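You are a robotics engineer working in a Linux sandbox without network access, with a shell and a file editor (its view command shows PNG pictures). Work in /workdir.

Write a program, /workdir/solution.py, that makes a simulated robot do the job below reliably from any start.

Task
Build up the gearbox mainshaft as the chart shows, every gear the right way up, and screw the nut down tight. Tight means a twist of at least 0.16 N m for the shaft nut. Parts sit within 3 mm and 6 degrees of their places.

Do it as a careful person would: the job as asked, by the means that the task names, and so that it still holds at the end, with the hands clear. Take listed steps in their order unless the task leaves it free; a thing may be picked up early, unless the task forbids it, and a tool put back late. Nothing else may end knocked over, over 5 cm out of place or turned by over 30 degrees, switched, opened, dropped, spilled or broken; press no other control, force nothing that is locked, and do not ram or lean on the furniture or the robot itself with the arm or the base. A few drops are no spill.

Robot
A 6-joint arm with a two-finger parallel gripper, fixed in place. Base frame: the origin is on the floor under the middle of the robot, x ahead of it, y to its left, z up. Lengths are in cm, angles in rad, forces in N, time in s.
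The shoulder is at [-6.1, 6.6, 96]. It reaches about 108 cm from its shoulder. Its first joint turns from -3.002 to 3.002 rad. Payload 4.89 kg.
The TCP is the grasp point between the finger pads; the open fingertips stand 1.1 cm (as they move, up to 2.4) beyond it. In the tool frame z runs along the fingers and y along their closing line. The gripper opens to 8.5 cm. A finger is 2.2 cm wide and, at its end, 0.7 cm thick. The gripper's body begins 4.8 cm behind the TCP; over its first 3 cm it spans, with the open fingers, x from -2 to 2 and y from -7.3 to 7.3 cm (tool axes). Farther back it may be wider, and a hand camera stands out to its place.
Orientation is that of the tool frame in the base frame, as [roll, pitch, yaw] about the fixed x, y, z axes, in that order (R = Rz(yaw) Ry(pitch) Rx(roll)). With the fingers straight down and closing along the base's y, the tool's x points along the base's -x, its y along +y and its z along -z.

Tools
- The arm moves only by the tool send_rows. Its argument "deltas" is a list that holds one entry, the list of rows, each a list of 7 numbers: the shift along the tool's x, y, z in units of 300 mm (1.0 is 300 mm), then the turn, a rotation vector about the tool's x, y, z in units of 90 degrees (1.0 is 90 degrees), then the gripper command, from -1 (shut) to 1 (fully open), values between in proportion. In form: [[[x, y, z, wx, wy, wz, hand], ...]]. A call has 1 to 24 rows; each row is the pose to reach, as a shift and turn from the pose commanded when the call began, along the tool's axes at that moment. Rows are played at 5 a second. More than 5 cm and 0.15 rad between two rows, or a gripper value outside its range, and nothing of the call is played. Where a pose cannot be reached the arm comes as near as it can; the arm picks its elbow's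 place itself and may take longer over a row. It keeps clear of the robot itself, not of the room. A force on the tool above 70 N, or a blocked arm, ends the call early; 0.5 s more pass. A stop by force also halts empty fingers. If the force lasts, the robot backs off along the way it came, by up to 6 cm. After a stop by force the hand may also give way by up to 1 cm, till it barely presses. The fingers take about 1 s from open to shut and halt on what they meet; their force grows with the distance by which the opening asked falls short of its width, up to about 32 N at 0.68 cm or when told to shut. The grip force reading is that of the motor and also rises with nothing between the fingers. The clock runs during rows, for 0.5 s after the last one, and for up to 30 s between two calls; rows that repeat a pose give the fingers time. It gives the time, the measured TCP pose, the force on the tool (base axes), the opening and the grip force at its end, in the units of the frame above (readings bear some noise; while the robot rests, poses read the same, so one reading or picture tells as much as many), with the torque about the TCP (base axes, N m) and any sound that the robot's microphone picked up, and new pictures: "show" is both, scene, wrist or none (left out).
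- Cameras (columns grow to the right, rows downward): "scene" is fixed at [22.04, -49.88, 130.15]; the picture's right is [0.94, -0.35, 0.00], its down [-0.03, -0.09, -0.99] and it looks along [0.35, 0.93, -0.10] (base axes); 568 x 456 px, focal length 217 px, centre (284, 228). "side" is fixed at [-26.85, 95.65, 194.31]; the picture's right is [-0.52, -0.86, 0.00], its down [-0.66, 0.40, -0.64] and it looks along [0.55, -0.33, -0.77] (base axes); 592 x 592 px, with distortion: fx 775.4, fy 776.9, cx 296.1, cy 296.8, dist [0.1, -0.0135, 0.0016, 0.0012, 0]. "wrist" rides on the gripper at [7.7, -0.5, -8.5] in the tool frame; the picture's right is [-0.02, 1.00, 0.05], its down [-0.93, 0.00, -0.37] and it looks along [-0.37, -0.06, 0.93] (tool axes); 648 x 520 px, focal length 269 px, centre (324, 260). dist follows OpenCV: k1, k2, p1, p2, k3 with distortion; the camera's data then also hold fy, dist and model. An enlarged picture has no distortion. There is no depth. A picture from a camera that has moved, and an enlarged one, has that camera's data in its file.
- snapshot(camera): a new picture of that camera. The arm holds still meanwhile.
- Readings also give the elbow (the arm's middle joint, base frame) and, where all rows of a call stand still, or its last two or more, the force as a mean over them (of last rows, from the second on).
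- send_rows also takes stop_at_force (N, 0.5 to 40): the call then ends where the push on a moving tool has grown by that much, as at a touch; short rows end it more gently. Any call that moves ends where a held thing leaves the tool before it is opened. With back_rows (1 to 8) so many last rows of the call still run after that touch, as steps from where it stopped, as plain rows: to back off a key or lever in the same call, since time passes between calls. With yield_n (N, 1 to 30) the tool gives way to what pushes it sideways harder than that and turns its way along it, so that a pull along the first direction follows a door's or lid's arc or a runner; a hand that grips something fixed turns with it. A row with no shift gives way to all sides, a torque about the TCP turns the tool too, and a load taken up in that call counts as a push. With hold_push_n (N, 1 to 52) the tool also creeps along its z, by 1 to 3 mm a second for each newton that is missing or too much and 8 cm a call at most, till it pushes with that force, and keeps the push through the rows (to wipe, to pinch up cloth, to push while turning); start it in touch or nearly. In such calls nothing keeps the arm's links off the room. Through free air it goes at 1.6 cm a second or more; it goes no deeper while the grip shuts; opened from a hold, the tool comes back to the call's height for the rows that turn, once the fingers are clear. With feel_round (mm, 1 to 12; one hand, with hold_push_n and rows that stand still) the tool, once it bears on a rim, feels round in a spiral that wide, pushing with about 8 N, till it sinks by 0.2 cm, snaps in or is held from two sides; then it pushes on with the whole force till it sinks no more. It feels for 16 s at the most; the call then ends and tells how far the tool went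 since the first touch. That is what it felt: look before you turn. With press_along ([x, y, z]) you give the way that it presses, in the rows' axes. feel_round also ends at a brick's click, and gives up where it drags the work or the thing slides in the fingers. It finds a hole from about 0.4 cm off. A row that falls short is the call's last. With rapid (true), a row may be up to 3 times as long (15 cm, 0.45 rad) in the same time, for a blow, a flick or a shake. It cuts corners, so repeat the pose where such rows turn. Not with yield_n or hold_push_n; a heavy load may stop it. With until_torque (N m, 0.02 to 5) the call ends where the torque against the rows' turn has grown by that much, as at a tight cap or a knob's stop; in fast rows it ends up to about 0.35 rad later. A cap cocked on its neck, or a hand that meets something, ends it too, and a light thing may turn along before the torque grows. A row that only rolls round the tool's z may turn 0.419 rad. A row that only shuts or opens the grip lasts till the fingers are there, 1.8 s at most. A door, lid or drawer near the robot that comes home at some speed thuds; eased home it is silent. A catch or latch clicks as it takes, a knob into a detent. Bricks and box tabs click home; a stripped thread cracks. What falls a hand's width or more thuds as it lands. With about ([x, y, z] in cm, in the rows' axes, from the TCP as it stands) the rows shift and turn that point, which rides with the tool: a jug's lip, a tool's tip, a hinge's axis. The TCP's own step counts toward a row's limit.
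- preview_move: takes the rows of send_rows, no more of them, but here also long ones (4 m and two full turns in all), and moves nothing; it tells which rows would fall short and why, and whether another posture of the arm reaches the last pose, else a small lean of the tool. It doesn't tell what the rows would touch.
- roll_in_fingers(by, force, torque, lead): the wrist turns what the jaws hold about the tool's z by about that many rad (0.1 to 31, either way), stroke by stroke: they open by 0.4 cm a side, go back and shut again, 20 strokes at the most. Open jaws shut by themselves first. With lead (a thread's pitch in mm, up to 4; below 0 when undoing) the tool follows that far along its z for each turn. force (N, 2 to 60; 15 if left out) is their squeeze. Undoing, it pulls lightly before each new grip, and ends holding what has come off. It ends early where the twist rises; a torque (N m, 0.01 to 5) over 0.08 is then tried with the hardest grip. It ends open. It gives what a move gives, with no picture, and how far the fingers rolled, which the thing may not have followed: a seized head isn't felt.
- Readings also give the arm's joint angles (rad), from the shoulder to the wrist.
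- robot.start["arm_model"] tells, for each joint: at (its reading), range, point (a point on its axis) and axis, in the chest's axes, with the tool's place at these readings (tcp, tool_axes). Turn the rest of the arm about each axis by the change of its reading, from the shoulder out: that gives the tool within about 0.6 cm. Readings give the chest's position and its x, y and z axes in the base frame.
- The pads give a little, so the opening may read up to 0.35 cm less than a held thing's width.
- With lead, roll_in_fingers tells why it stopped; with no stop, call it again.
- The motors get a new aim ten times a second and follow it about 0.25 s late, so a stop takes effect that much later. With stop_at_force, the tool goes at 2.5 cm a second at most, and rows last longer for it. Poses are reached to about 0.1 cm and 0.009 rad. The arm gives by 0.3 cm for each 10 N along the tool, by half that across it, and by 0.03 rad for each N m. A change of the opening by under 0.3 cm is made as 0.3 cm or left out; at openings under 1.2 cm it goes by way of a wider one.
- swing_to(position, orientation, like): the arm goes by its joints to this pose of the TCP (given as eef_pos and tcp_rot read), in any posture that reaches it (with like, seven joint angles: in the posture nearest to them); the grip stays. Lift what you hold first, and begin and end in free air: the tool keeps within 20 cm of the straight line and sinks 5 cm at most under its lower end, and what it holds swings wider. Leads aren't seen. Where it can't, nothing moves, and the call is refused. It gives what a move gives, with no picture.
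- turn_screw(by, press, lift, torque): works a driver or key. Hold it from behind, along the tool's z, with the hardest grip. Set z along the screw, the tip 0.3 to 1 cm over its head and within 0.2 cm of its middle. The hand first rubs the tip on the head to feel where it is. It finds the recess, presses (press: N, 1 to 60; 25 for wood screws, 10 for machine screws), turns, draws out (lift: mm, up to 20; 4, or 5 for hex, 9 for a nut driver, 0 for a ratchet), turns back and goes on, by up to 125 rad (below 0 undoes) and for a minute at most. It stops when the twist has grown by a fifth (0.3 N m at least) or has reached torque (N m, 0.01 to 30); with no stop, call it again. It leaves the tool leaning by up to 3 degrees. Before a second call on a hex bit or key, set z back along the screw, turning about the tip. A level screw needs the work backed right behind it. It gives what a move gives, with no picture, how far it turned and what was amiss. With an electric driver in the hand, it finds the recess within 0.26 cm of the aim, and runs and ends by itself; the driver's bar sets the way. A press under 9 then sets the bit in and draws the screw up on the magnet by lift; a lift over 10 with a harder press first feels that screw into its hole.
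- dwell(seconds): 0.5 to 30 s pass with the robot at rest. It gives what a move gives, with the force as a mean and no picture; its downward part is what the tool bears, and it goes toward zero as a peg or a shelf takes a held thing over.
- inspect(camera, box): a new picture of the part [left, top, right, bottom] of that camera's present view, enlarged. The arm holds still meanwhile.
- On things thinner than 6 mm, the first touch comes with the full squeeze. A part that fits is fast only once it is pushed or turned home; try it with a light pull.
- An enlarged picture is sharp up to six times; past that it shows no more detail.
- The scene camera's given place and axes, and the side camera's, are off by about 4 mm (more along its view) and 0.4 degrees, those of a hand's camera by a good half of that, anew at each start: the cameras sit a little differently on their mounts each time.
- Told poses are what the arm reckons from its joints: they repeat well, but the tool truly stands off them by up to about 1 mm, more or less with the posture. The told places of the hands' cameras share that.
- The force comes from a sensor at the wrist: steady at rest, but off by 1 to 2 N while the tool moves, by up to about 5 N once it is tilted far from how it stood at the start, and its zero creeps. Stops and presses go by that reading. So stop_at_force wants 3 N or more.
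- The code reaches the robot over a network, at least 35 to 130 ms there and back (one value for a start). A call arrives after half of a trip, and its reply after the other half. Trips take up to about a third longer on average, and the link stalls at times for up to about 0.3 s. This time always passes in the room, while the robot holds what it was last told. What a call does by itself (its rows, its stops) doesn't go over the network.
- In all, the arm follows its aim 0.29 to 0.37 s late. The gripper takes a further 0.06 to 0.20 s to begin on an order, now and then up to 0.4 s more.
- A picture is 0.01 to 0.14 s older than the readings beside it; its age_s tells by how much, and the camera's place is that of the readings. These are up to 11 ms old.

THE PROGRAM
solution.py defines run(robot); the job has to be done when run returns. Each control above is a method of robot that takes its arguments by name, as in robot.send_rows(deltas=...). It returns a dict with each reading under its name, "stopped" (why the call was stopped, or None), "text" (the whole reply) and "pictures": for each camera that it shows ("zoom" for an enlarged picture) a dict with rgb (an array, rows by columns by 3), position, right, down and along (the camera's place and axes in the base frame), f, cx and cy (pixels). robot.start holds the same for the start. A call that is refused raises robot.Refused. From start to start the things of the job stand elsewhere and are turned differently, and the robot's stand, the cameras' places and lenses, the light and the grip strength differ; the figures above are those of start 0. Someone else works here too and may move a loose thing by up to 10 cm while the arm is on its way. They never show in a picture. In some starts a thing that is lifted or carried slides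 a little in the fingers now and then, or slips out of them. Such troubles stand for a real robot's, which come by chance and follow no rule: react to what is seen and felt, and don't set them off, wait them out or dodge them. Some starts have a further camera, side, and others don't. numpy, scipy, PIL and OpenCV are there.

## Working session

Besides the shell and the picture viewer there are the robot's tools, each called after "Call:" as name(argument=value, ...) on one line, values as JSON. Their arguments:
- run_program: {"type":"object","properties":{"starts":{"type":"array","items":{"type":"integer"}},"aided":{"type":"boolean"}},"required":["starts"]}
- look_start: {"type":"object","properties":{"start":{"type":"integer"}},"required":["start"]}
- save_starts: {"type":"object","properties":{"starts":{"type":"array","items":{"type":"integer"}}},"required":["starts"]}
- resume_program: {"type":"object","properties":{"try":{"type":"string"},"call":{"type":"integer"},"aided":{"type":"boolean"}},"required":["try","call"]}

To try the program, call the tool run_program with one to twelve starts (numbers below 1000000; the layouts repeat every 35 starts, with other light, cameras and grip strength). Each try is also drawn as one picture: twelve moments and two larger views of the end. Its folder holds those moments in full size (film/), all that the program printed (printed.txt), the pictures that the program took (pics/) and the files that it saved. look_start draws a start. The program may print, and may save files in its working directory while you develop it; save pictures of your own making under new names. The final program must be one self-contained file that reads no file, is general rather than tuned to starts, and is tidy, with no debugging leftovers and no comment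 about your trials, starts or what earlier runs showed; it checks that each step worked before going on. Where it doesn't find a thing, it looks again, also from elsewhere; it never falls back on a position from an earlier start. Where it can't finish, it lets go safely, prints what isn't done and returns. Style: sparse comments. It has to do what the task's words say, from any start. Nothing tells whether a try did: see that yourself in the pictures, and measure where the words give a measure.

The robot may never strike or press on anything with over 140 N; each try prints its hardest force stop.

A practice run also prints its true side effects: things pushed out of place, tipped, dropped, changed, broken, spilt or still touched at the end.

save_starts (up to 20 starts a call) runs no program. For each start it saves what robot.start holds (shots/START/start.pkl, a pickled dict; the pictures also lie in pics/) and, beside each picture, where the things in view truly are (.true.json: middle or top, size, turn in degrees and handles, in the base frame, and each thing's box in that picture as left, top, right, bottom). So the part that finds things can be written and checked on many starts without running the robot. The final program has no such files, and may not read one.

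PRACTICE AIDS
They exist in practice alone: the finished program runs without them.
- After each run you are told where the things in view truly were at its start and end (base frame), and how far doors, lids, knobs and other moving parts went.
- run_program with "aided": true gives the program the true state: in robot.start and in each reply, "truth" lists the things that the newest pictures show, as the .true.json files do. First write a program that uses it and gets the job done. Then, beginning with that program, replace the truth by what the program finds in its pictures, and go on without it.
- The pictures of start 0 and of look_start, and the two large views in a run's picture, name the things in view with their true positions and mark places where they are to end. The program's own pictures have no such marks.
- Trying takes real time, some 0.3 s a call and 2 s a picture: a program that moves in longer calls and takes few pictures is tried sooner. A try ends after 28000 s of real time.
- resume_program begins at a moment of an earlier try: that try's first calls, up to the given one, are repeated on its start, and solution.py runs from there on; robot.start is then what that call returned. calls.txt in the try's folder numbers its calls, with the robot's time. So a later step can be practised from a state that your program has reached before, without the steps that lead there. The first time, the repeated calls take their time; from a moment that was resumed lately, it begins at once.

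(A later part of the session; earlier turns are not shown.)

```bash
cd /workdir && cat dev/survey.py dev/log.py
```

```text
class Trouble(Exception):
    pass


class Bench:
    """What the hand's camera has found: the shaft, the fixed things round it and the loose parts."""

    def __init__(self, robot, arm):
        self.robot, self.arm = robot, arm
        self.lens = View(robot.start['pictures']['wrist'])
        self.mount = np.zeros(6)
        self.shaft = self.way = self.room = None
        self.things, self.places, self.screens, self.doubts = [], [], [], []

    def pixels(self, points, p, R):
        d = ((points - p) @ R - self.arm.eye) @ self.arm.eye_axes
        return self.lens.centre + self.lens.f * d[:, :2] / np.maximum(d[:, 2:], 1e-3)

    def snapshot(self):
        return View(self.robot.snapshot(camera='wrist')['pictures']['wrist'], self.mount)

    def zoom(self, centre, radius, height=0.):
        rim = centre + radius * circle(12)
        size = self.lens.size
        pixels = np.clip(self.pixels(np.vstack([rim, rim + height * UP]), self.arm.p, self.arm.R), 0, size)
        half = size / 2 * np.clip((np.ptp(pixels, axis=0) / size).max(), 1 / 6, 1)
        middle = np.clip((pixels.min(0) + pixels.max(0)) / 2, half, size - half)
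        box = [int(round(edge)) for edge in np.r_[middle - half, middle + half]]
        return View(self.robot.inspect(camera='wrist', box=box)['pictures']['zoom'], self.mount, self.screens)

    def sees(self, p, R, centre, radius, flattest=0.75):
        """Whether a disc of the bench is well in view: past the fingers and, if it is small, past the shaft."""
        eye, rim = p + R @ self.arm.eye, centre + radius * circle(12)
        rays, slant = (rim - eye) @ R, np.hypot(*(eye - centre)[:2]) / (eye - centre)[2]
        return (self.lens.shows(self.pixels(rim, p, R)).all() and np.all(-rays[:, 0] < 0.68 * rays[:, 2])
                and 0.15 * (radius < 8) <= slant < flattest and (radius > 8 or self.room.distance(np.linspace(centre, eye, 20)[5:]).min() > 2.5))

    def look(self, centre, radius, side=0., other=None):
        """An enlarged picture of a disc of the bench; side turns the viewpoint round it, and it keeps apart from the other view's."""
        arm = self.arm
        if side or not self.sees(arm.p, arm.R, centre, radius):
            poses = []
            for turn, slant, lean, distance in itertools.product(np.arange(-2, 2.1, 0.4), (0.2, 0.35, 0.5, 0.62, 0.75, 0.9), (-0.1, 0.1), (26, 40, 45)):
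                azimuth = radial(centre) + turn
                R, sight = tool(azimuth, slant + lean), tool(azimuth, slant)[:, 2]
                if not other or sight @ (centre - other.eye) < 0.96 * np.linalg.norm(centre - other.eye):
                    poses.append((abs(turn - side) + abs(slant - 0.3) + 10 * max(slant - 0.62, 0) + abs(distance - 41) / 30 + lean,
                                  centre - distance * sight - R @ arm.eye, R))
            if not any(self.sees(p, R, centre, radius, 1.3) and self.visit(p, R) for _, p, R in sorted(poses, key=lambda pose: pose[0])):
                return None
        return self.zoom(centre, radius, 2.5)

    def visit(self, p, R, margin=2.5):
        """Takes the open hand to a viewpoint, if it can get there."""
        q = inverse(p, R)
        if q is None or q[2] < 0.3 or self.arm.clearance(q, 8.5) < margin:
            return False
        self.arm.opening = 8.5
        return self.arm.travel(p, R, rest=2)

    def hover(self, eye, azimuth, lean=0.05):
        any(self.visit(eye - R @ self.arm.eye, R, 0) for R in (tool(azimuth, lean + more) for more in np.arange(0, 0.75, 0.08)))
        return self.snapshot()

    def find_shaft(self):
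        arm, level = self.arm, SHOULDER[2] - 21
        arm.opening, arm.room = 8.5, Room(level + 3)
        views = [View(self.robot.start['pictures'][name]) for name in ('wrist', 'scene')]
        facing = np.arctan2(*(arm.p - SHOULDER)[1::-1])
        for turn in (0., 0.7, -0.7, 1.4, -1.4):
            if turn:
                views.append(self.hover(SHOULDER + 38 * heading(facing + turn) + 32 * UP, facing + turn))
            spot = spot_plate(views, level)
            if spot is None:
                continue
            arm.room.put('shaft', spot, spot, 14, level + SHAFT_TOP + 1)
            azimuth = radial(spot) + turn / 2
            views += [self.hover(spot - 15 * heading(azimuth + side) + 43 * UP, azimuth) for side in (-0.9, 0.9)]
            plate = measure_plate(views[-2:], spot)
            if plate and self.measure_shaft(*plate):
                return
        raise Trouble('the shaft was not found')

    def measure_shaft(self, plate, way):
        """Views from all round fix both the shaft and how the camera sits on the hand."""
        arm, shaft, wide, close = self.arm, plate - PLATE[2] * UP, [], []
        arm.room.put('shaft', shaft, shaft, 2.5, shaft[2] + SHAFT_TOP + 0.8)
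        for turn, lean, *offset in ((0, 0, 0, 0, 5.5), (-1, 0, 3, 6, 4.5), (-2.1, 0, 0, 0, 5), (1, 0, 3, -6, 4.5), (2.1, 0, 0, 0, 5),
                                    (0.8, 0.77, 2, 0, 5), (0, 0.77, 2, 0, 5), (-0.8, 0.77, 2, 0, 5)):
            R = tool(radial(shaft) + turn, lean)
            p = shaft + SHAFT_TOP * UP - R @ offset
            if inverse(p, R) is not None:
                if not arm.travel(p, R, rest=4):
                    arm.line(arm.p + 8 * UP)
                    return False
                wide.append(self.snapshot())
                close.append(self.zoom(shaft + 20 * UP, 2, 9))
        match, shaft, mount = fit_shaft(wide, close, shaft)
        if match < 0.44:
            return False
        self.shaft, self.way, self.mount = shaft, way, mount
        self.room = room = arm.room = Room(shaft[2] + 3.5)
        for radius, top in ((0.8, SHAFT_TOP), (1.2, 22), (1.4, 14.5), (2.2, 4.4), (3.7, 2.5)):
            room.put(('shaft', top), shaft, shaft, radius, shaft[2] + top)
        room.put('set screw', shaft, shaft - 4.8 * way, 0.5, shaft[2] + 2.3)
        across = np.cross(UP, way)
        for k in range(-2, 3):
            middle = shaft + 2.35 * k * way
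            room.put(('plate', k), middle - 6.3 * across, middle + 6.3 * across, 1.4, shaft[2] + PLATE[2])
        for corner in itertools.product((-4.7, 4.7), (-6.2, 6.2)):
            bolt = shaft + corner[0] * way + corner[1] * across
            room.put(corner, bolt, bolt, 0.9, shaft[2] + 1.7)
        room.put_chart(*find_chart(wide, shaft, way), 22)
        self.screens.append((SHAFT, shaft))
        return True

    def check_chart(self):
        """The chart stands loose, so a part that falls may have pushed it."""
        azimuth = radial(self.shaft)
        views = [self.hover(self.shaft - 15 * heading(azimuth + side) + 43 * UP, azimuth + 0.3, 0.65) for side in (-1.2, 0, 1.2)]
        self.room.put_chart(*find_chart(views, self.shaft, self.way), 22)

    def occupy(self, thing):
        kind, profile, sway = thing.kind, thing.kind.shape.profile, np.hypot(*thing.R[:2, 2])
        for k, ring in enumerate((profile[profile[:, 0] > kind.radius - 0.3], profile[profile[:, 1] > kind.height - 0.5])):
            a, b = (thing.p + z * thing.R[:, 2] for z in (ring[:, 1].min(), ring[:, 1].max()))
            self.room.put((thing, k), a, b, ring[:, 0].max(), max(a[2], b[2]) + sway * ring[:, 0].max(), min(a[2], b[2]) - sway * ring[:, 0].max())

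    def add_to_stack(self, kind, seat):
        self.occupy(Thing(kind, self.shaft + seat * UP))
        self.screens.append((kind.shape, self.shaft + seat * UP))

    def keys(self):
        return [(thing, k) for thing in self.things for k in (0, 1)]

    def note(self, thing):
        for other in list(self.things):
            same = 1.5 * (other.kind.name == thing.kind.name) if thing.askew or other.askew else max(other.kind.radius, thing.kind.radius)
            if np.hypot(*(other.middle - thing.middle)[:2]) < same:
                self.forget(other)
        self.things.append(thing)
        self.occupy(thing)

    def forget(self, thing):
        self.things.remove(thing)
        del self.room.blocks[thing, 0], self.room.blocks[thing, 1]

    def round_shaft(self, p):
        return np.hypot(*(p - self.shaft)[:2]) < 2

    def examine(self, spot, side=0.):
        """Looks closely at a spot and notes the parts that lie there; a doubtful one gets a look from another side."""
        centre = np.r_[spot[:2], self.shaft[2]]
        view = self.look(centre, 5.2, side)
        things = [identify(view, spot, centre[2]) for spot in round_spots(view, centre, 5)[:3]] if view else []
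        for thing in sorted(things, key=lambda thing: thing.evidence):
            known = any(other.kind is thing.kind and np.linalg.norm(other.p - thing.p) < 0.3 for other in self.things)
            if not known and thing.match > (0.62 if thing.kind.shape.hexagon else 0.52):
                if side or thing.match > 0.66:
                    self.note(thing)
                else:
                    self.examine(thing.p, 0.4)

    def scan(self, centres, side=0.):
        """Looks over squares of the bench for parts that aren't noted yet."""
        views = []
        for centre in centres:
            view = self.look(centre, 16, side)
            if view is None:
                continue
            views.append(view)
            for spot in round_spots(view, centre, 21)[:30]:
                if self.room.distance(np.array([[*spot[:2], self.shaft[2]]]), skip=('bench',))[0] > 0.5:
                    thing = identify(view, spot, self.shaft[2])
                    if thing.match > 0.42:
                        self.examine(thing.p)
        return views

    def squares(self, depths, offsets):
        return [self.shaft + depth * self.way + offset * np.cross(UP, self.way) for offset in offsets for depth in depths]

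    def missing(self, names):
        return Counter(names) - Counter(thing.kind.name for thing in self.things)

    def survey(self):
        names, views = [name for name, _ in CHART], self.scan(self.squares((-9, 10), (-39, -13, 13, 39)))
        surplus = Counter(thing.kind.name for thing in self.things) - Counter(names)
        for thing in [thing for thing in self.things if thing.kind.name in surplus]:
            self.forget(thing)
            self.examine(thing.p, -0.4)
        for centre in self.squares((26,), (-24, 48, -48)):
            if self.missing(names):
                self.scan([centre])
        self.seek(names, self.shaft)
        self.places = np.array([thing.p for thing in self.things]).reshape(-1, 3)
        raised = self.places[self.places[:, 2] > self.shaft[2] + 0.6]
        sides = np.sign((raised - self.shaft) @ np.cross(UP, self.way))
        for side in set(sides):
            a, b = find_rail(views, raised[sides == side], self.way)
            self.room.put(('rail', side), a, b, 0.8, self.shaft[2] + RAIL_TOP)
            self.room.put(('rail foot', side), a, b, 1.6, self.shaft[2] + 0.4)

    def unexplained(self, thing, seat):
        """Whether a sighting is neither a noted part, nor one that is fitted below the seat, nor one that has twice led nowhere."""
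        if self.round_shaft(thing.middle):
            return thing.p[2] > self.shaft[2] + seat - 0.4
        return (all(np.hypot(*(other.middle - thing.middle)[:2]) > (1.5 if other.kind.name == thing.kind.name else 0.3) for other in self.things)
                and sum(np.linalg.norm(thing.middle - spot) < 0.4 for spot in self.doubts) < 2)

    def can_rest(self, thing):
        """Whether a pose is neither sunk into fixed things nor in mid air."""
        points = thing.points()
        lowest = points[:, 2].min() - self.shaft[2]
        return self.round_shaft(thing.middle) or (lowest > -0.4 and self.room.distance(points, ('bench', *self.keys())).min() > -0.8
                                                  and min(lowest, self.room.distance(points, ('bench',)).min()) < 1.5)

    def size_up(self, name, spot, seat, half=2):
        """Looks from two sides for the named part, in any pose, near a spot; notes it if it is there."""
        first = self.look(spot, half + 3.5, 0.7)
        views = [first, first and self.look(spot, half + 3.5, -0.7, first)]
        things = [thing for thing in locate(views, name, spot, half) if self.unexplained(thing, seat) and self.can_rest(thing)] if all(views) else []
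        if things: log('size_up', spot, _t(things[0])); [keep('close', v, name, spot, list(_TRUTH[0]), []) for v in views]  #DEV
        if not things or things[0].match < 0.48 or things[0].evidence < 0.4:
            return False
        thing = things[0]
        if thing.R[2, 2] < (0.3 if thing.kind.inverted else 0) and (thing.kind.inverted or not thing.kind.teeth):
            thing.reverse()
        if thing.kind.radius * np.hypot(*thing.R[:2, 2]) < 0.28 and abs(thing.p[2] - self.shaft[2]) < 0.15:
            thing = Thing(thing.kind, np.r_[thing.p[:2], self.shaft[2]], turned(np.arctan2(thing.R[1, 0], thing.R[0, 0])))
        self.note(thing)
        return True

    def rummage(self, view, centre, name, seat, tried):
        """Follows up the likeliest signs of a part that doesn't lie flat."""
        leads, things = 0, tumbled(view, name, [centre, *(centre + 10.5 * circle(8))], 5.5)
        for thing in sorted(things, key=lambda thing: -thing.evidence - 0.8 * thing.R[2, 2]):
            spot = np.r_[thing.middle[:2], self.shaft[2]]
            if (leads < 3 and thing.evidence > 0 and self.unexplained(thing, seat) and all(np.linalg.norm(spot - other) > 1.5 for other in tried)
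                    and self.room.distance(thing.middle[None], ('bench', *self.keys()))[0] > -0.8):
                leads += 1
                tried.append(spot)
                if self.size_up(name, spot, seat):
                    return

    def seated(self, kind, height):
        """Whether the part is seen level at its height on the shaft, from either of two sides."""
        place, looks = self.shaft + height * UP, 0
        for turn in (0, 0.6, -0.6, 1.2, -1.2):
            R = tool(radial(place) + turn, 0.7)
            if looks < 2 and self.visit(place + kind.grip[2] * UP - 10 * R[:, 2], R, 0.5):
                looks += 1
                view = self.zoom(place - 0.5 * UP, kind.radius + 1, kind.height + 2)
                things = [Thing(kind, place + rise * UP, turned(angle)).fit(view, [0.1, 0.1, 0.2, 0, 0, kind.shape.hexagon], (0.2, 0.12, 0.08, 0.05, 0.04))
                          for rise in (0, 0.3, 0.6, 0.9) for angle in np.radians([0, 15, 30, 45] if kind.shape.hexagon else [0])]
                seen = max(things, key=lambda thing: thing.match)
                log('  SEATED', seen.p - place, 'm %.2f' % seen.match, true(kind, place)); keep('seat', view, kind.name, place, 0)  #DEV
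                if seen.match > 0.6 and np.linalg.norm(seen.p - place) < 0.24:
                    return True
        return False

    def search_shaft(self, name, seat):
        """A part that came loose over the shaft may hang on a step or sit cocked."""
        heights = [step for step in (27, 21.5, 14.2, seat + 3.4) if step > seat + 2] + [seat]
        any(self.size_up(name, self.shaft + height * UP, seat, 3) for height in heights if height < SHAFT_TOP)

    def seek(self, names, near, seat=SHAFT_TOP):
        """Searches outward from a place, and again from other sides, till the named parts are all noted."""
        centres = sorted(self.squares((-14, 0, 14, 28), (-46, -23, 0, 23, 46)), key=lambda centre: np.linalg.norm(centre - near))
        tried = []
        for k, (side, centre) in enumerate(itertools.product((0.7, -0.7), [np.r_[near[:2], self.shaft[2]]] + centres)):
            for name in self.missing(names) if k == (0 if self.round_shaft(near) and near[2] < self.shaft[2] + SHAFT_TOP else 1) else ():
                self.search_shaft(name, seat)
            if not self.missing(names):
                break
            known = list(self.things)
            for view in self.scan([centre], side):
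                for thing in [thing for thing in self.things if thing not in known]:
                    self.forget(thing)
                    if not self.size_up(thing.kind.name, np.r_[thing.p[:2], centre[2]], seat) and thing.match > 0.65:
                        self.note(thing)
                for name in self.missing(names):
                    self.rummage(view, centre, name, seat, tried)

    def free_places(self, kind):
        """Places to lay a part down, with most room first: on a rail for a thin one, else amid where the parts lay."""
        if kind.height < 0.5:
            return [place for place in self.places if place[2] > self.shaft[2] + 0.6 and
                    all(np.hypot(*(thing.p - place)[:2]) > thing.kind.radius + kind.radius + 0.5 for thing in self.things)]
        spots = sheet(self.shaft, 50, 2.).reshape(-1, 3)
        spots = spots[(Delaunay(self.places[:, :2]).find_simplex(spots[:, :2]) >= 0) & (np.abs(np.hypot(*(spots - SHOULDER)[:, :2].T) - 68) < 14)]

        def room(spot):
            approach = spot - np.arange(0, 17, 2)[:, None] * heading(radial(spot))
            return min((self.room.distance(approach, ('bench',)) - np.r_[max(kind.radius, 3) + 2, np.full(8, 4)]).min(),
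                       np.linalg.norm(approach - self.shaft, axis=1).min() - 13)

        return sorted(spots[self.room.distance(spots, ('bench',)) > kind.radius + 1], key=room, reverse=True)[:25]


import time as _time, traceback as _tb, pickle as _pk
np.set_printoptions(suppress=True, precision=2, linewidth=250)
_ARM = [None]; _TRUTH = [[]]; _N = [0]
def log(*a):
    with open('log.txt', 'a') as f: print('%6.1f' % (_ARM[0].reply['clock'] if _ARM[0] else 0), *a, file=f)
def say(tag=''):
    A = _ARM[0]; r = A.reply
    skip = ('clock','eef_pos','tcp_rot','contact_force','wrist_torque','gripper_width','grasp_force','joint angles','elbow','chest position','chest axes','mean force',"joints allow a turn about the tool's z of")
    log('  ', tag, '| F', A.force.round(1), 'T', r['wrist_torque'], 'w', A.width, 'g', r['grasp_force'], *[l[:300] for l in r['text'].split('\n') if l.split(':')[0] not in skip])
def true(kind, p, robot=None):
    T = list(_TRUTH[0])
    for cam in ('scene', 'side') if robot else ():
        if cam in robot.start['pictures']: T += robot.snapshot(camera=cam).get('truth', [])
    t = min((t for t in T if t['name'] == kind.name), key=lambda t: np.linalg.norm(t['centre'] - p), default=None)
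    return 'true %s tilt %s' % (np.array(t['centre']) - p - [0, 0, kind.height / 2], t.get('tilt')) if t else ''
def keep(tag, view, *data):
    _N[0] += 1; A = _ARM[0]
    with open('keep.pkl', 'ab') as f: _pk.dump((tag, {k: v for k, v in view.raw.items() if k != 'rgb'}, view.mount, A.p, A.R, A.width, A.reply['clock'], data + (len(view.screens),)), f)
def _wrap(owner, name, show):
    f = owner[name] if isinstance(owner, dict) else getattr(owner, name)
    def g(*a, **k):
        r = f(*a, **k)
        s = show(r, *a, **k)
        if s: log(name, s)
        return r
    owner.__setitem__(name, g) if isinstance(owner, dict) else setattr(owner, name, g)
def _t(t): return t and '%s%s %s tilt %.0f m %.2f e %.2f' % (t.kind.name, '^' * t.kind.inverted, t.p, np.degrees(np.arccos(min(1, t.R[2, 2]))), t.match, t.evidence)
def _init(r, s, robot):
    _ARM[0] = s
    for name in ('inspect', 'snapshot'): _wrap(robot, name, lambda r, **k: _TRUTH.__setitem__(0, r.get('truth') or []))
_wrap(Arm, '__init__', _init)
_wrap(View, '__init__', lambda r, s, pic, mount=None, screens=None: s.__dict__.update(raw=pic, mount=mount))
_wrap(globals(), 'find_chart', lambda r, v, S, w: '%s rel %s angle %.0f' % (r[0], np.array([w, np.cross(UP, w)]) @ (r[0] - S), np.degrees(np.arcsin(np.cross(w, r[1])[2]))))
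_wrap(Bench, 'survey', lambda r, s: 'find_rails ' + str([[(np.array([s.way, np.cross(UP, s.way)])[:, :2] @ (e - s.shaft[:2])).round(1).tolist() for e in (b[:2], b[2:4])] for k, b in s.room.blocks.items() if k[0] == 'rail']))
_wrap(globals(), 'fit_shaft', lambda r, *a: '%.2f' % r[0])
_wrap(Bench, 'measure_shaft', lambda r, s, *a: '%s %s %s %s' % (r, s.shaft.round(3).tolist(), s.way.round(4).tolist(), s.mount.round(5).tolist()) if r else 'failed')
_wrap(Bench, 'note', lambda r, s, t: _t(t))
```

```bash
cd /workdir && cat dev/parts.py dev/exp8.py dev/exp9.py dev/off.py dev/t_lay.py
```

```text
class Kind:
    """A part's shape, and its grip: width, height of the pads' low corner and of the contact over the foot."""

    def __init__(self, name, profile, grip, teeth=None, hexagon=False, inverted=False):
        self.name, self.grip, self.teeth, self.inverted = name, grip, teeth, inverted
        self.shape = Lathe(profile, hexagon)
        self.bore, self.radius, self.height = self.shape.profile[:, 0].min(), *self.shape.profile[:, :2].max(0)

    def entry(self, seat):
        """The height at which the bore gets snug, and its play on the shaft just above."""
        if self.bore < 1:
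            return 27.55, 0.
        height = 21.7 if self.bore < 1.3 else 14.35 if self.bore < 1.5 else seat + (3.4 if self.bore < 2 else 0.55)
        return height, self.bore - (0.8 if height > 21 else 1.2 if height > 14 else 1.4)


def bore(radius, height, bevel=0.12):
    return [(radius + bevel, 0, 1), (radius, bevel, 0.5), (radius, height - bevel, 0.5), (radius + bevel, height, 1)]


def ring(inner, outer, height, bevel=0.1, seal=()):
    return (bore(inner, height, bevel) + [(r, height, 1) for r in seal] + [(outer, height - 0.03, 1), (outer, 0.03, 0.4)]
            + [(r, 0, 1) for r in seal[::-1]])


def plain_gear(inner, boss, outer):
    return bore(inner, 2.2) + [(boss, 2.18, 1), (boss, 1.2, 0.4), (outer, 1.2, -1), (outer, 0, -1)]


def cone_gear(outer):
    return bore(1.725, 3.4) + [(2.045, 3.4, 1), (2.25, 3.1, 0.3), (2.25, 2.55, 0.3), (2.6, 2.5, -1), (2.6, 2.2, -1),
                               (outer, 2.2, -1), (outer, 0.85, -1), (2.3, 0.85, 0.4), (2.3, 0.02, 1)]


def mirrored(profile):
    height = max(z for _, z, _ in profile)
    points = [(r, height - z, weight) for r, z, weight in profile]
    return points[3::-1] + points[:3:-1]


HUB = [(1.545, 0.3, 1), (1.425, 0.42, 0.5), (1.425, 1.38, 0.5), (1.545, 1.5, 1), (2.855, 1.5, 0.4), (2.855, 1.68, 0.4),
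       (2.97, 1.8, 1), (3.2, 1.8, 1), (3.2, 1.3, 0.3), (3.05, 1.3, -1), (3.05, 0.5, -1), (3.2, 0.5, 0.3), (3.2, 0, 0.4),
       (2.855, 0, -1), (2.855, 0.3, -1)]
KINDS = {kind.name: kind for kind in (
    Kind('large bearing', ring(1.425, 2.9, 1.4, 0.12, (1.905, 2.52)), (5.8, 0.15, 0.8)),
    Kind('thrust washer', ring(1.425, 2.4, 0.4), (4.8, -0.5, 0.2)),
    Kind('gear bush', ring(1.425, 1.7, 3.4, 0.07), (3.4, 0.9, 2.2)),
    Kind('first gear', cone_gear(4.55), (4.5, 2.58, 2.9), teeth=41),
    Kind('baulk ring', bore(2.3, 0.8, 0.1) + [(2.65, 0.77, 1), (2.65, 0.4, -1), (2.65, 0.03, 0.4)], (5.3, 0.1, 0.5)),
    Kind('synchro hub', HUB, (6.4, 0.15, 1.)),
    Kind('second gear', mirrored(cone_gear(3.95)), (7.85, 0.6, 1.9), teeth=35),
    Kind('third gear', plain_gear(1.225, 2., 3.55), (7.05, 0.15, 0.7), teeth=32),
    Kind('wide spacer', ring(1.225, 1.6, 1.6), (3.2, 0.15, 0.9)),
    Kind('fourth gear', plain_gear(1.225, 2., 3.05), (6.05, 0.15, 0.7), teeth=27),
    Kind('blue shim', ring(1.225, 1.9, 0.4), (3.8, -0.45, 0.2)),
    Kind('small bearing', ring(1.225, 2.35, 1.2, 0.12, (1.7, 1.975)), (4.7, 0.15, 0.7)),
    Kind('narrow spacer', ring(0.825, 1.4, 1.), (2.8, 0.15, 0.6)),
    Kind('fifth gear', plain_gear(0.825, 1.6, 2.55), (5.05, 0.15, 0.7), teeth=23),
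    Kind('lock washer', ring(0.825, 1.5, 0.4), (3., -0.3, 0.2)),
    Kind('shaft nut', [(0.82, 0, 0.4), (0.82, 1.3, 1), (1.35, 1.3, 1), (1.35, 0, 0.4)], (2.7, 0.3, 0.8), hexagon=True))}
UPTURNED = [Kind(name, mirrored(KINDS[name].shape.profile.tolist()), grip, KINDS[name].teeth, inverted=True) for name, grip in (
    ('first gear', (4.6, 2.62, 3.)), ('second gear', (7.85, 0.6, 1.55)), ('third gear', (7.05, 0.7, 1.55)),
    ('fourth gear', (6.05, 0.7, 1.55)), ('fifth gear', (5.05, 0.7, 1.55)))]

# The chart's order, with the height over the bench at which each part comes to rest.
CHART = [('large bearing', 4.4), ('thrust washer', 5.8), ('gear bush', 6.2), ('first gear', 6.2), ('baulk ring', 8.75),
         ('synchro hub', 9.3), ('baulk ring', 10.8), ('gear bush', 10.8), ('second gear', 10.8), ('thrust washer', 14.2),
         ('third gear', 14.6), ('wide spacer', 16.8), ('fourth gear', 18.4), ('blue shim', 20.6), ('small bearing', 21.),
         ('narrow spacer', 22.2), ('fifth gear', 23.2), ('lock washer', 25.4), ('shaft nut', 26.9)]
NUT_HOME, NUT_PITCH, NUT_TORQUE = 26., 1.5, 0.3
SHAFT = Lathe([(0, 28, 0), (0.5, 28, 1), (0.8, 27.55, 0), (0.8, 25.8, 1), (0.8, 22.2, 0.3), (1.2, 21.7, 0), (1.2, 14.6, 0.3),
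               (1.4, 14.35, 0), (1.4, 4.4, 0.3), (2, 4.4, -1), (2, 2.5, -1), (3.58, 2.5, 0.3), (3.58, 1.2, -1), (0, 1.2, 0)])
SHAFT_TOP = 28.
PLATE = 12., 15., 0.85
RAIL_TOP = 1.2
LEVEL = np.eye(3)


def turned(angle, tilt=0.):
    return Rot.from_euler('yz', [tilt, angle]).as_matrix()


STANCES = [turned(angle, tilt) for tilt in np.linspace(0, np.pi / 2, 8)
           for angle in np.linspace(0, 2 * np.pi, int(28 * np.sin(tilt)) + 1, endpoint=False)]


class Thing:
    """A part with the place of its foot and its axes; askew if it doesn't lie flat on the bench or on a rail."""

    def __init__(self, kind, p, R=LEVEL, askew=False):
        self.kind, self.p, self.R, self.askew = kind, p, R, askew
        self.match = self.evidence = 0.

    @property
    def middle(self):
        return self.p + self.R[:, 2] * self.kind.height / 2

    def points(self):
        return self.p + np.vstack([r * circle(24) + z * UP for r, z, _ in self.kind.shape.profile]) @ self.R.T

    def reverse(self):
        """Takes the other face for the foot."""
        self.kind, self.p, self.R = KINDS[self.kind.name], self.p + self.kind.height * self.R[:, 2], self.R @ turned(0, np.pi)

    def play(self, height, tilt=0.):
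        """How far the pose of a part at rest may be off."""
        tilt = max(tilt, 0.05 * (self.kind.height < 0.5))
        return [1, 1, height + tilt, tilt, tilt, self.kind.shape.hexagon]

    def search(self, view, shifts, slack):
        support = self.kind.shape.support(view, self.p, self.R, shifts, slack)
        self.p, self.match = self.p + shifts[support.argmax()], support.max()
        return self

    def fit(self, view, freedom, reaches):
        self.p, self.R, _, _ = self.kind.shape.fit([view], self.p, self.R, freedom, reaches)
        return self.judge(view)

    def settle(self, view):
        """Refines a rough pose whose tilt is in doubt too."""
        kind, best, shifts = self.kind, self, sheet(np.zeros(3), 0.24, 0.08).reshape(-1, 3) @ view.axes.T
        for step in (0.12, 0.06):
            frames = [best.R @ Rot.from_rotvec(step * way).as_matrix() for way in (0 * UP, *circle(6))]
            frames += [best.R @ turned(angle) for angle in np.radians([15, 30, 45]) if kind.shape.hexagon]
            best = max((Thing(kind, best.middle - R[:, 2] * kind.height / 2, R).search(view, shifts, 0.06) for R in frames), key=lambda thing: thing.match)
        return best.fit(view, best.play(0.6, 0.15), (0.16, 0.12, 0.08, 0.05))

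    def judge(self, view):
        """Sets match, the share of the outline that the picture shows, and evidence, which also grows with its length."""
        kind = self.kind
        _, pixels, normals, weights, _ = kind.shape.seen(view, self.p, self.R)
        if len(pixels) < 40:
            self.match = self.evidence = 0.
            return self
        tolerance = np.hypot(0.6, 0.03 * view.scale(self.p))
        offset, _ = view.nearest_edges(pixels, normals, np.full(len(pixels), 2 * tolerance))
        spots = pixels + offset[:, None] * normals
        across, along = (np.linalg.norm(np.log(view.sample(spots + 1.3 * way) / view.sample(spots - 1.3 * way)), axis=-1) / 1.7
                         for way in (normals, normals[:, ::-1] * [1, -1]))
        votes = saturate(np.maximum(across - along, 0)) / (1 + (offset / tolerance) ** 4)
        if kind.teeth and (view.eye - self.p) @ self.R[:, 2] > 15:
            rim = kind.shape.profile[kind.shape.profile[:, 0].argmax(), 1] * UP + (kind.radius - 0.2) * circle(256)
            waves = np.linalg.norm(np.fft.rfft(view.tones(self.p + rim @ self.R.T)[0], axis=0), axis=1) ** 2
            votes, weights = np.r_[votes, min(1., 2 * waves[kind.teeth] / (waves[18:48].sum() + 1e-6))], np.r_[weights, 150]
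        self.match, self.evidence = votes @ weights / weights.sum(), (votes - 0.35) @ weights / 72
        return self


def edge_field(view, points):
    """The edges over a sheet of points, as complex numbers of twice their normal's angle."""
    tones, shown = view.tones(points)
    dy, dx = np.gradient(cv2.GaussianBlur(tones, (0, 0), 0.6), axis=(0, 1))
    slope = (dx + 1j * dy) ** 2
    power = np.abs(slope).sum(-1) + 1e-9
    return shown * slope.sum(-1) / power * saturate(np.sqrt(power))


def round_spots(view, centre, half):
    """Middles of the circles that a square of the bench shows, the plainest first."""
    pitch = 0.06
    points = sheet(centre + 1.8 * UP, half, pitch)
    field, response = edge_field(view, points), 0
    for radius in (0.87, 1.28, 1.48, 1.64, 1.78, 2., 2.35, 2.95):
        x, y, _ = np.moveaxis(sheet(np.zeros(3), radius + 0.08, pitch), -1, 0)
        kernel = annulus(radius - 0.08, radius + 0.08, pitch) * np.exp(2j * np.arctan2(y, x))
        response = np.maximum(response, spread(field.real, kernel.real) + spread(field.imag, kernel.imag))
    peaks = (response > 0.25) & (response == cv2.dilate(response, np.ones((15, 15))))
    return points[peaks][np.argsort(-response[peaks])]


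def identify(view, spot, bench):
    """The part, lying flat on the bench or on a rail, that best explains the view round a spot."""
    ray, shifts = (spot - view.eye) / (spot - view.eye)[2], sheet(np.zeros(3), 0.48, 0.08).reshape(-1, 3)
    things = [Thing(kind, spot + (bench + base + kind.height - spot[2]) * ray - kind.height * UP, turned(angle)).search(view, shifts, 0.05)
              for kind in [*KINDS.values(), *UPTURNED]
              for base in ((0, RAIL_TOP) if kind.height < 0.5 else (0,))
              for angle in (np.radians([0, 15, 30, 45]) if kind.shape.hexagon else (0,))]
    best = max(thing.match for thing in things)
    things = [thing.fit(view, thing.play(0.04), (0.12, 0.08, 0.05)) for thing in things if thing.match >= 0.7 * best]
    return max(things, key=lambda thing: thing.evidence - 0.4 * thing.kind.inverted)


def tumbled(view, name, centres, half):
    """Poses, at any tilt and the likeliest first, that the named part may have in squares round the centres."""
    pitch, margin, found = 0.18, 40, []
    for centre in centres:
        level = centre + 1.5 * UP
        size = 2 * round(half / pitch) + 1
        field = edge_field(view, sheet(level, (size // 2 + margin) * pitch, pitch / 3))
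        maps = np.float32([cv2.dilate(np.maximum((field * 1j ** (-k / 2)).real, 0), annulus(0, 2.3, 1).astype(bool).view(np.uint8))
                           for k in range(8)])[:, ::3, ::3]
        windows = np.lib.stride_tricks.sliding_window_view(maps - 0.5 * np.roll(maps, 4, axis=0), (size, size), axis=(1, 2))
        things, scores = [], []
        for kind, R in itertools.product([kind for kind in (*KINDS.values(), *UPTURNED) if kind.name == name], STANCES):
            p = centre + (kind.radius * abs(R[2, 0]) + kind.height / 2 * R[2, 2]) * UP - kind.height / 2 * R[:, 2]
            points, tangents, weights, _ = kind.shape.outline((view.eye - p) @ R, 36)
            rays = p - view.eye + np.array([points, points + 0.01 * tangents]) @ R.T
            spots = (rays / rays[..., 2:] * (level - view.eye)[2] + view.eye - level) @ [1, 1j, 0] / pitch
            bins = np.int32(np.round(np.angle((spots[1] - spots[0]) * 1j) * 8 / np.pi)) % 8
            rows, columns = np.int32(np.clip(np.round([spots[0].imag, spots[0].real]) + margin, 0, 2 * margin))
            things.append((kind, p, R))
            scores.append(np.tensordot(np.float32(weights), windows[bins, rows, columns], 1) / (weights.sum() + 20))
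        scores = np.array(scores)
        best = scores.max(0)
        for row, column in np.argwhere(best == cv2.dilate(best, np.ones((9, 9)))):
            near = np.s_[max(row - 3, 0):row + 4, max(column - 3, 0):column + 4]
            shifts, local = sheet(np.zeros(3), size // 2 * pitch, pitch)[near].reshape(-1, 3), scores[(..., *near)].reshape(len(things), -1)
            found.append((best[row, column], [Thing(things[k][0], things[k][1] + shifts[local[k].argmax()], things[k][2])
                                              for k in np.argsort(-local.max(1))[:6]]))
    things = [thing.settle(view) for _, group in sorted(found, key=lambda peak: -peak[0])[:2 + len(centres)] for thing in group]
    return sorted(things, key=lambda thing: -thing.evidence)


def locate(views, name, spot, half):
    """Poses of the named part near a spot, by how well two views agree on them."""
    things = []
    for first, second in (views, views[::-1]):
        for rough in tumbled(first, name, [spot], half)[:8]:
            along = np.linspace(-0.1, 0.04, 57)[:, None] * (rough.p - first.eye)
            rough.search(second, along, 0.05)
            p, R, _, _ = rough.kind.shape.fit(views, rough.p, rough.R, rough.play(0.5, 0.15), (0.12, 0.1, 0.08, 0.06, 0.05, 0.04))
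            things.append(min((Thing(rough.kind, p, R, True).judge(view) for view in views), key=lambda thing: thing.evidence))
    return sorted(things, key=lambda thing: -thing.evidence)


def find_held(view, kind, foot, axes):
    """The part between the pads, where it may have slid and tilted."""
    pivot = kind.grip[2] * UP
    shifts = (grid((-0.4, 0.4), (0, 0), (-0.8, 0.8), pitch=0.04) * [2, 1, 1]) @ axes.T
    things = []
    for tilt in np.radians(np.arange(-54, 55, 1.5)):
        R = axes @ turned(0, tilt)
        things.append(Thing(kind, foot + (axes - R) @ pivot, R).search(view, shifts, 0.03))

    def merit(thing):
        return thing.match - 0.1 * np.linalg.norm(thing.p - foot) - 0.3 * abs(thing.R[:, 2] @ axes[:, 0])

    def best(things):
        return max((thing.fit(view, [0.2, 0.05, 0.2, 0, 0.05, 0], (0.15, 0.1, 0.07, 0.05, 0.04, 0.03)) for thing in things), key=merit)

    rough = best(sorted(things, key=merit)[-8:] + things[35:38] + [Thing(kind, foot, axes)])
    return best(Thing(kind, rough.p + step * (rough.p + axes @ pivot - view.eye), rough.R) for step in (-0.03, -0.015, 0, 0.015, 0.03))

import inspect as _insp
_run = run
def run(robot):
    rng = np.random.default_rng(int(robot.start['pictures']['scene']['rgb'].sum()))
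    send, state = robot.send_rows, dict(mode=None)
    fit = Job.fit_part
    def fit_part(self, name, seat, count):
        state['mode'] = rng.choice(['carry', 'sink', None], p=P_DROP); state['job'] = self
        return fit(self, name, seat, count)
    Job.fit_part = fit_part
    def patched(deltas, **o):
        names = [f.function for f in _insp.stack(0)]
        rows = deltas[0]
        if state['mode'] and 'thread' in names and state['mode'] in names:
            hand, job = rows[0][6], state['job']
            k = int(rng.integers(0, max(len(rows) - 3, 1)))
            for r in rows[k:]: r[6] = min(1., hand + 2. / 4.25)
            log('INJECT', state['mode'], k, len(rows)); state['mode'] = None
            send(deltas=[rows])
            send(deltas=[[[0] * 6 + [rows[-1][6]]] * 3])
            return dict(send(deltas=[[[0] * 6 + [hand]] * 3]), stopped='dev')
        return send(deltas=deltas, **o)
    robot.send_rows = patched
    try: _run(robot)
    except Exception as e: log(_tb.format_exc()); print('CRASH', repr(e))
    _print('cpu %.0f' % _time.process_time())
_print = print
def print(*a, **k):
    if k: return _print(*a, **k)
    if 'trying again' not in a[0]: _print(*[str(x)[:90] for x in a])
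P_DROP = [.55, .2, .25]

class Done(Exception): pass
def _thread(self, seat):
    self.check_room(seat); name = self.grasp.kind.name
    self.bench.size_up(name, self.lay_down(seat), seat); raise Done
_lay = Job.lay_down
def lay_down(self, seat):
    self.lays += 1
    if self.lays > 4: _lay(self, None); raise Done('too many')
    return _lay(self, seat)
def run(robot):
    job = Job(robot); job.bench.find_shaft(); job.bench.survey()
    Job.thread = _thread; Job.lay_down = lay_down
    for k in range(5):
        for rep in range(2):
            name = UPTURNED[k].name; job.lays = 0
            KINDS[name], UPTURNED[k] = UPTURNED[k], KINDS[name]; KINDS[name].inverted = False; UPTURNED[k].inverted = True
            try: job.fit_part(name, dict(CHART)[name] + rep / 100, 1)
            except Done as e: log('DONE', e)
            except Exception as e: log(_tb.format_exc()); print('CRASH', repr(e)); return
_print = print
def print(*a, **k):
    if k: return _print(*a, **k)
    if 'trying again' not in a[0]: _print(*[str(x)[:90] for x in a])
for f in ('motion','vision0','parts','survey','job','tools'): exec(open(f'/workdir/dev/{f}.py').read())
log=print; say=lambda *a:None; keep=lambda *a:None
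def _t(t): return t and '%s%s %s tilt %.0f m %.2f e %.2f' % (t.kind.name, '^' * t.kind.inverted, t.p, np.degrees(np.arccos(min(1, t.R[2, 2]))), t.match, t.evidence)
class Fake:
    def __init__(s,k): s.start=pickle.load(open(f'/workdir/shots/{k%35}/start.pkl','rb'))
def rebuild(run,k,fitted=0):
    L=open(f'/workdir/runs/{run}_start{k}/log.txt').read()
    m=re.search(r'measure_shaft True (\[.*?\]) (\[.*?\]) (\[.*?\])',L); S,way,mount=(np.array(eval(m[k])) for k in (1,2,3))
    m=re.search(r'find_chart \[(.*?)\].*angle (.*)',L); foot=np.array(m[1].split(),float); away=turned(np.radians(float(m[2])))@way
    job=Job(Fake(k)); b=job.bench; job.arm.room=Room(0)
    job.arm.travel=lambda *a,**k:True; job.arm.line=lambda *a,**k:True; b.snapshot=lambda:None; z=b.zoom; b.zoom=lambda *a:None
    g=globals(); old=g['fit_shaft'],g['find_chart']; g['fit_shaft']=lambda *a:(1,S,mount); g['find_chart']=lambda *a:(foot,away)
    b.measure_shaft(S,way); g['fit_shaft'],g['find_chart']=old
    for n,s in CHART[:fitted]: b.add_to_stack(KINDS[n],s)
    job.chart=lambda p:np.array([away,np.cross(UP,away),UP])@(p-foot)
    return job
exec(open('/workdir/dev/off.py').read())
from multiprocessing import Pool
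cv2.setNumThreads(1)
def layout(f):
    run,k=re.search(r'(\d+)_start(\d+)',f).groups(); L=open(f).read(); j=rebuild(run,int(k)); b=j.bench
    for m in re.finditer(r'note (.*?) \[(.*?)\]',L[:L.index('=====')]):
        if m[1] in KINDS: b.note(Thing(KINDS[m[1]],np.array(m[2].split(),float)))
    b.places=[t.p for t in b.things]; B=np.array([b.way,np.cross(UP,b.way)])
    for i,(p,q) in enumerate(eval(re.search(r'find_rails (.*)',L)[1])):
        p,q=b.shaft+p@B,b.shaft+q@B; b.room.put(('rail',i),p,q,.8,b.shaft[2]+RAIL_TOP); b.room.put(('rail foot',i),p,q,1.6,b.shaft[2]+.4)
    return j
def work(f):
    globals()['log']=lambda *a:None
    j=layout(f); b=j.bench; out=[]
    for n,s in CHART:
        T=sorted((t for t in b.things if t.kind.name==n),key=lambda t:np.linalg.norm(t.p-b.shaft))
        if not T: out.append('?'+n); continue
        t,plan,direct=j.choose_part(T,s)
        if not direct: out.append(n+(' staged' if plan else ' NONE'))
        b.forget(t); b.add_to_stack(KINDS[n],s)
    return '%s: %s'%(f.split('/')[-2][9:],', '.join(out))
if __name__=='__main__':
    F={}
    for f in sorted(glob.glob('/workdir/runs/*/log.txt')):
        L=open(f).read()
        if '=====' in L and 'find_rails' in L and 'find_chart' in L and 'measure_shaft True' in L: F[int(re.search(r'start(\d+)',f)[1])%35]=f
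    print(' | '.join(Pool(2).map(work,[F[k] for k in sorted(F)])))
```

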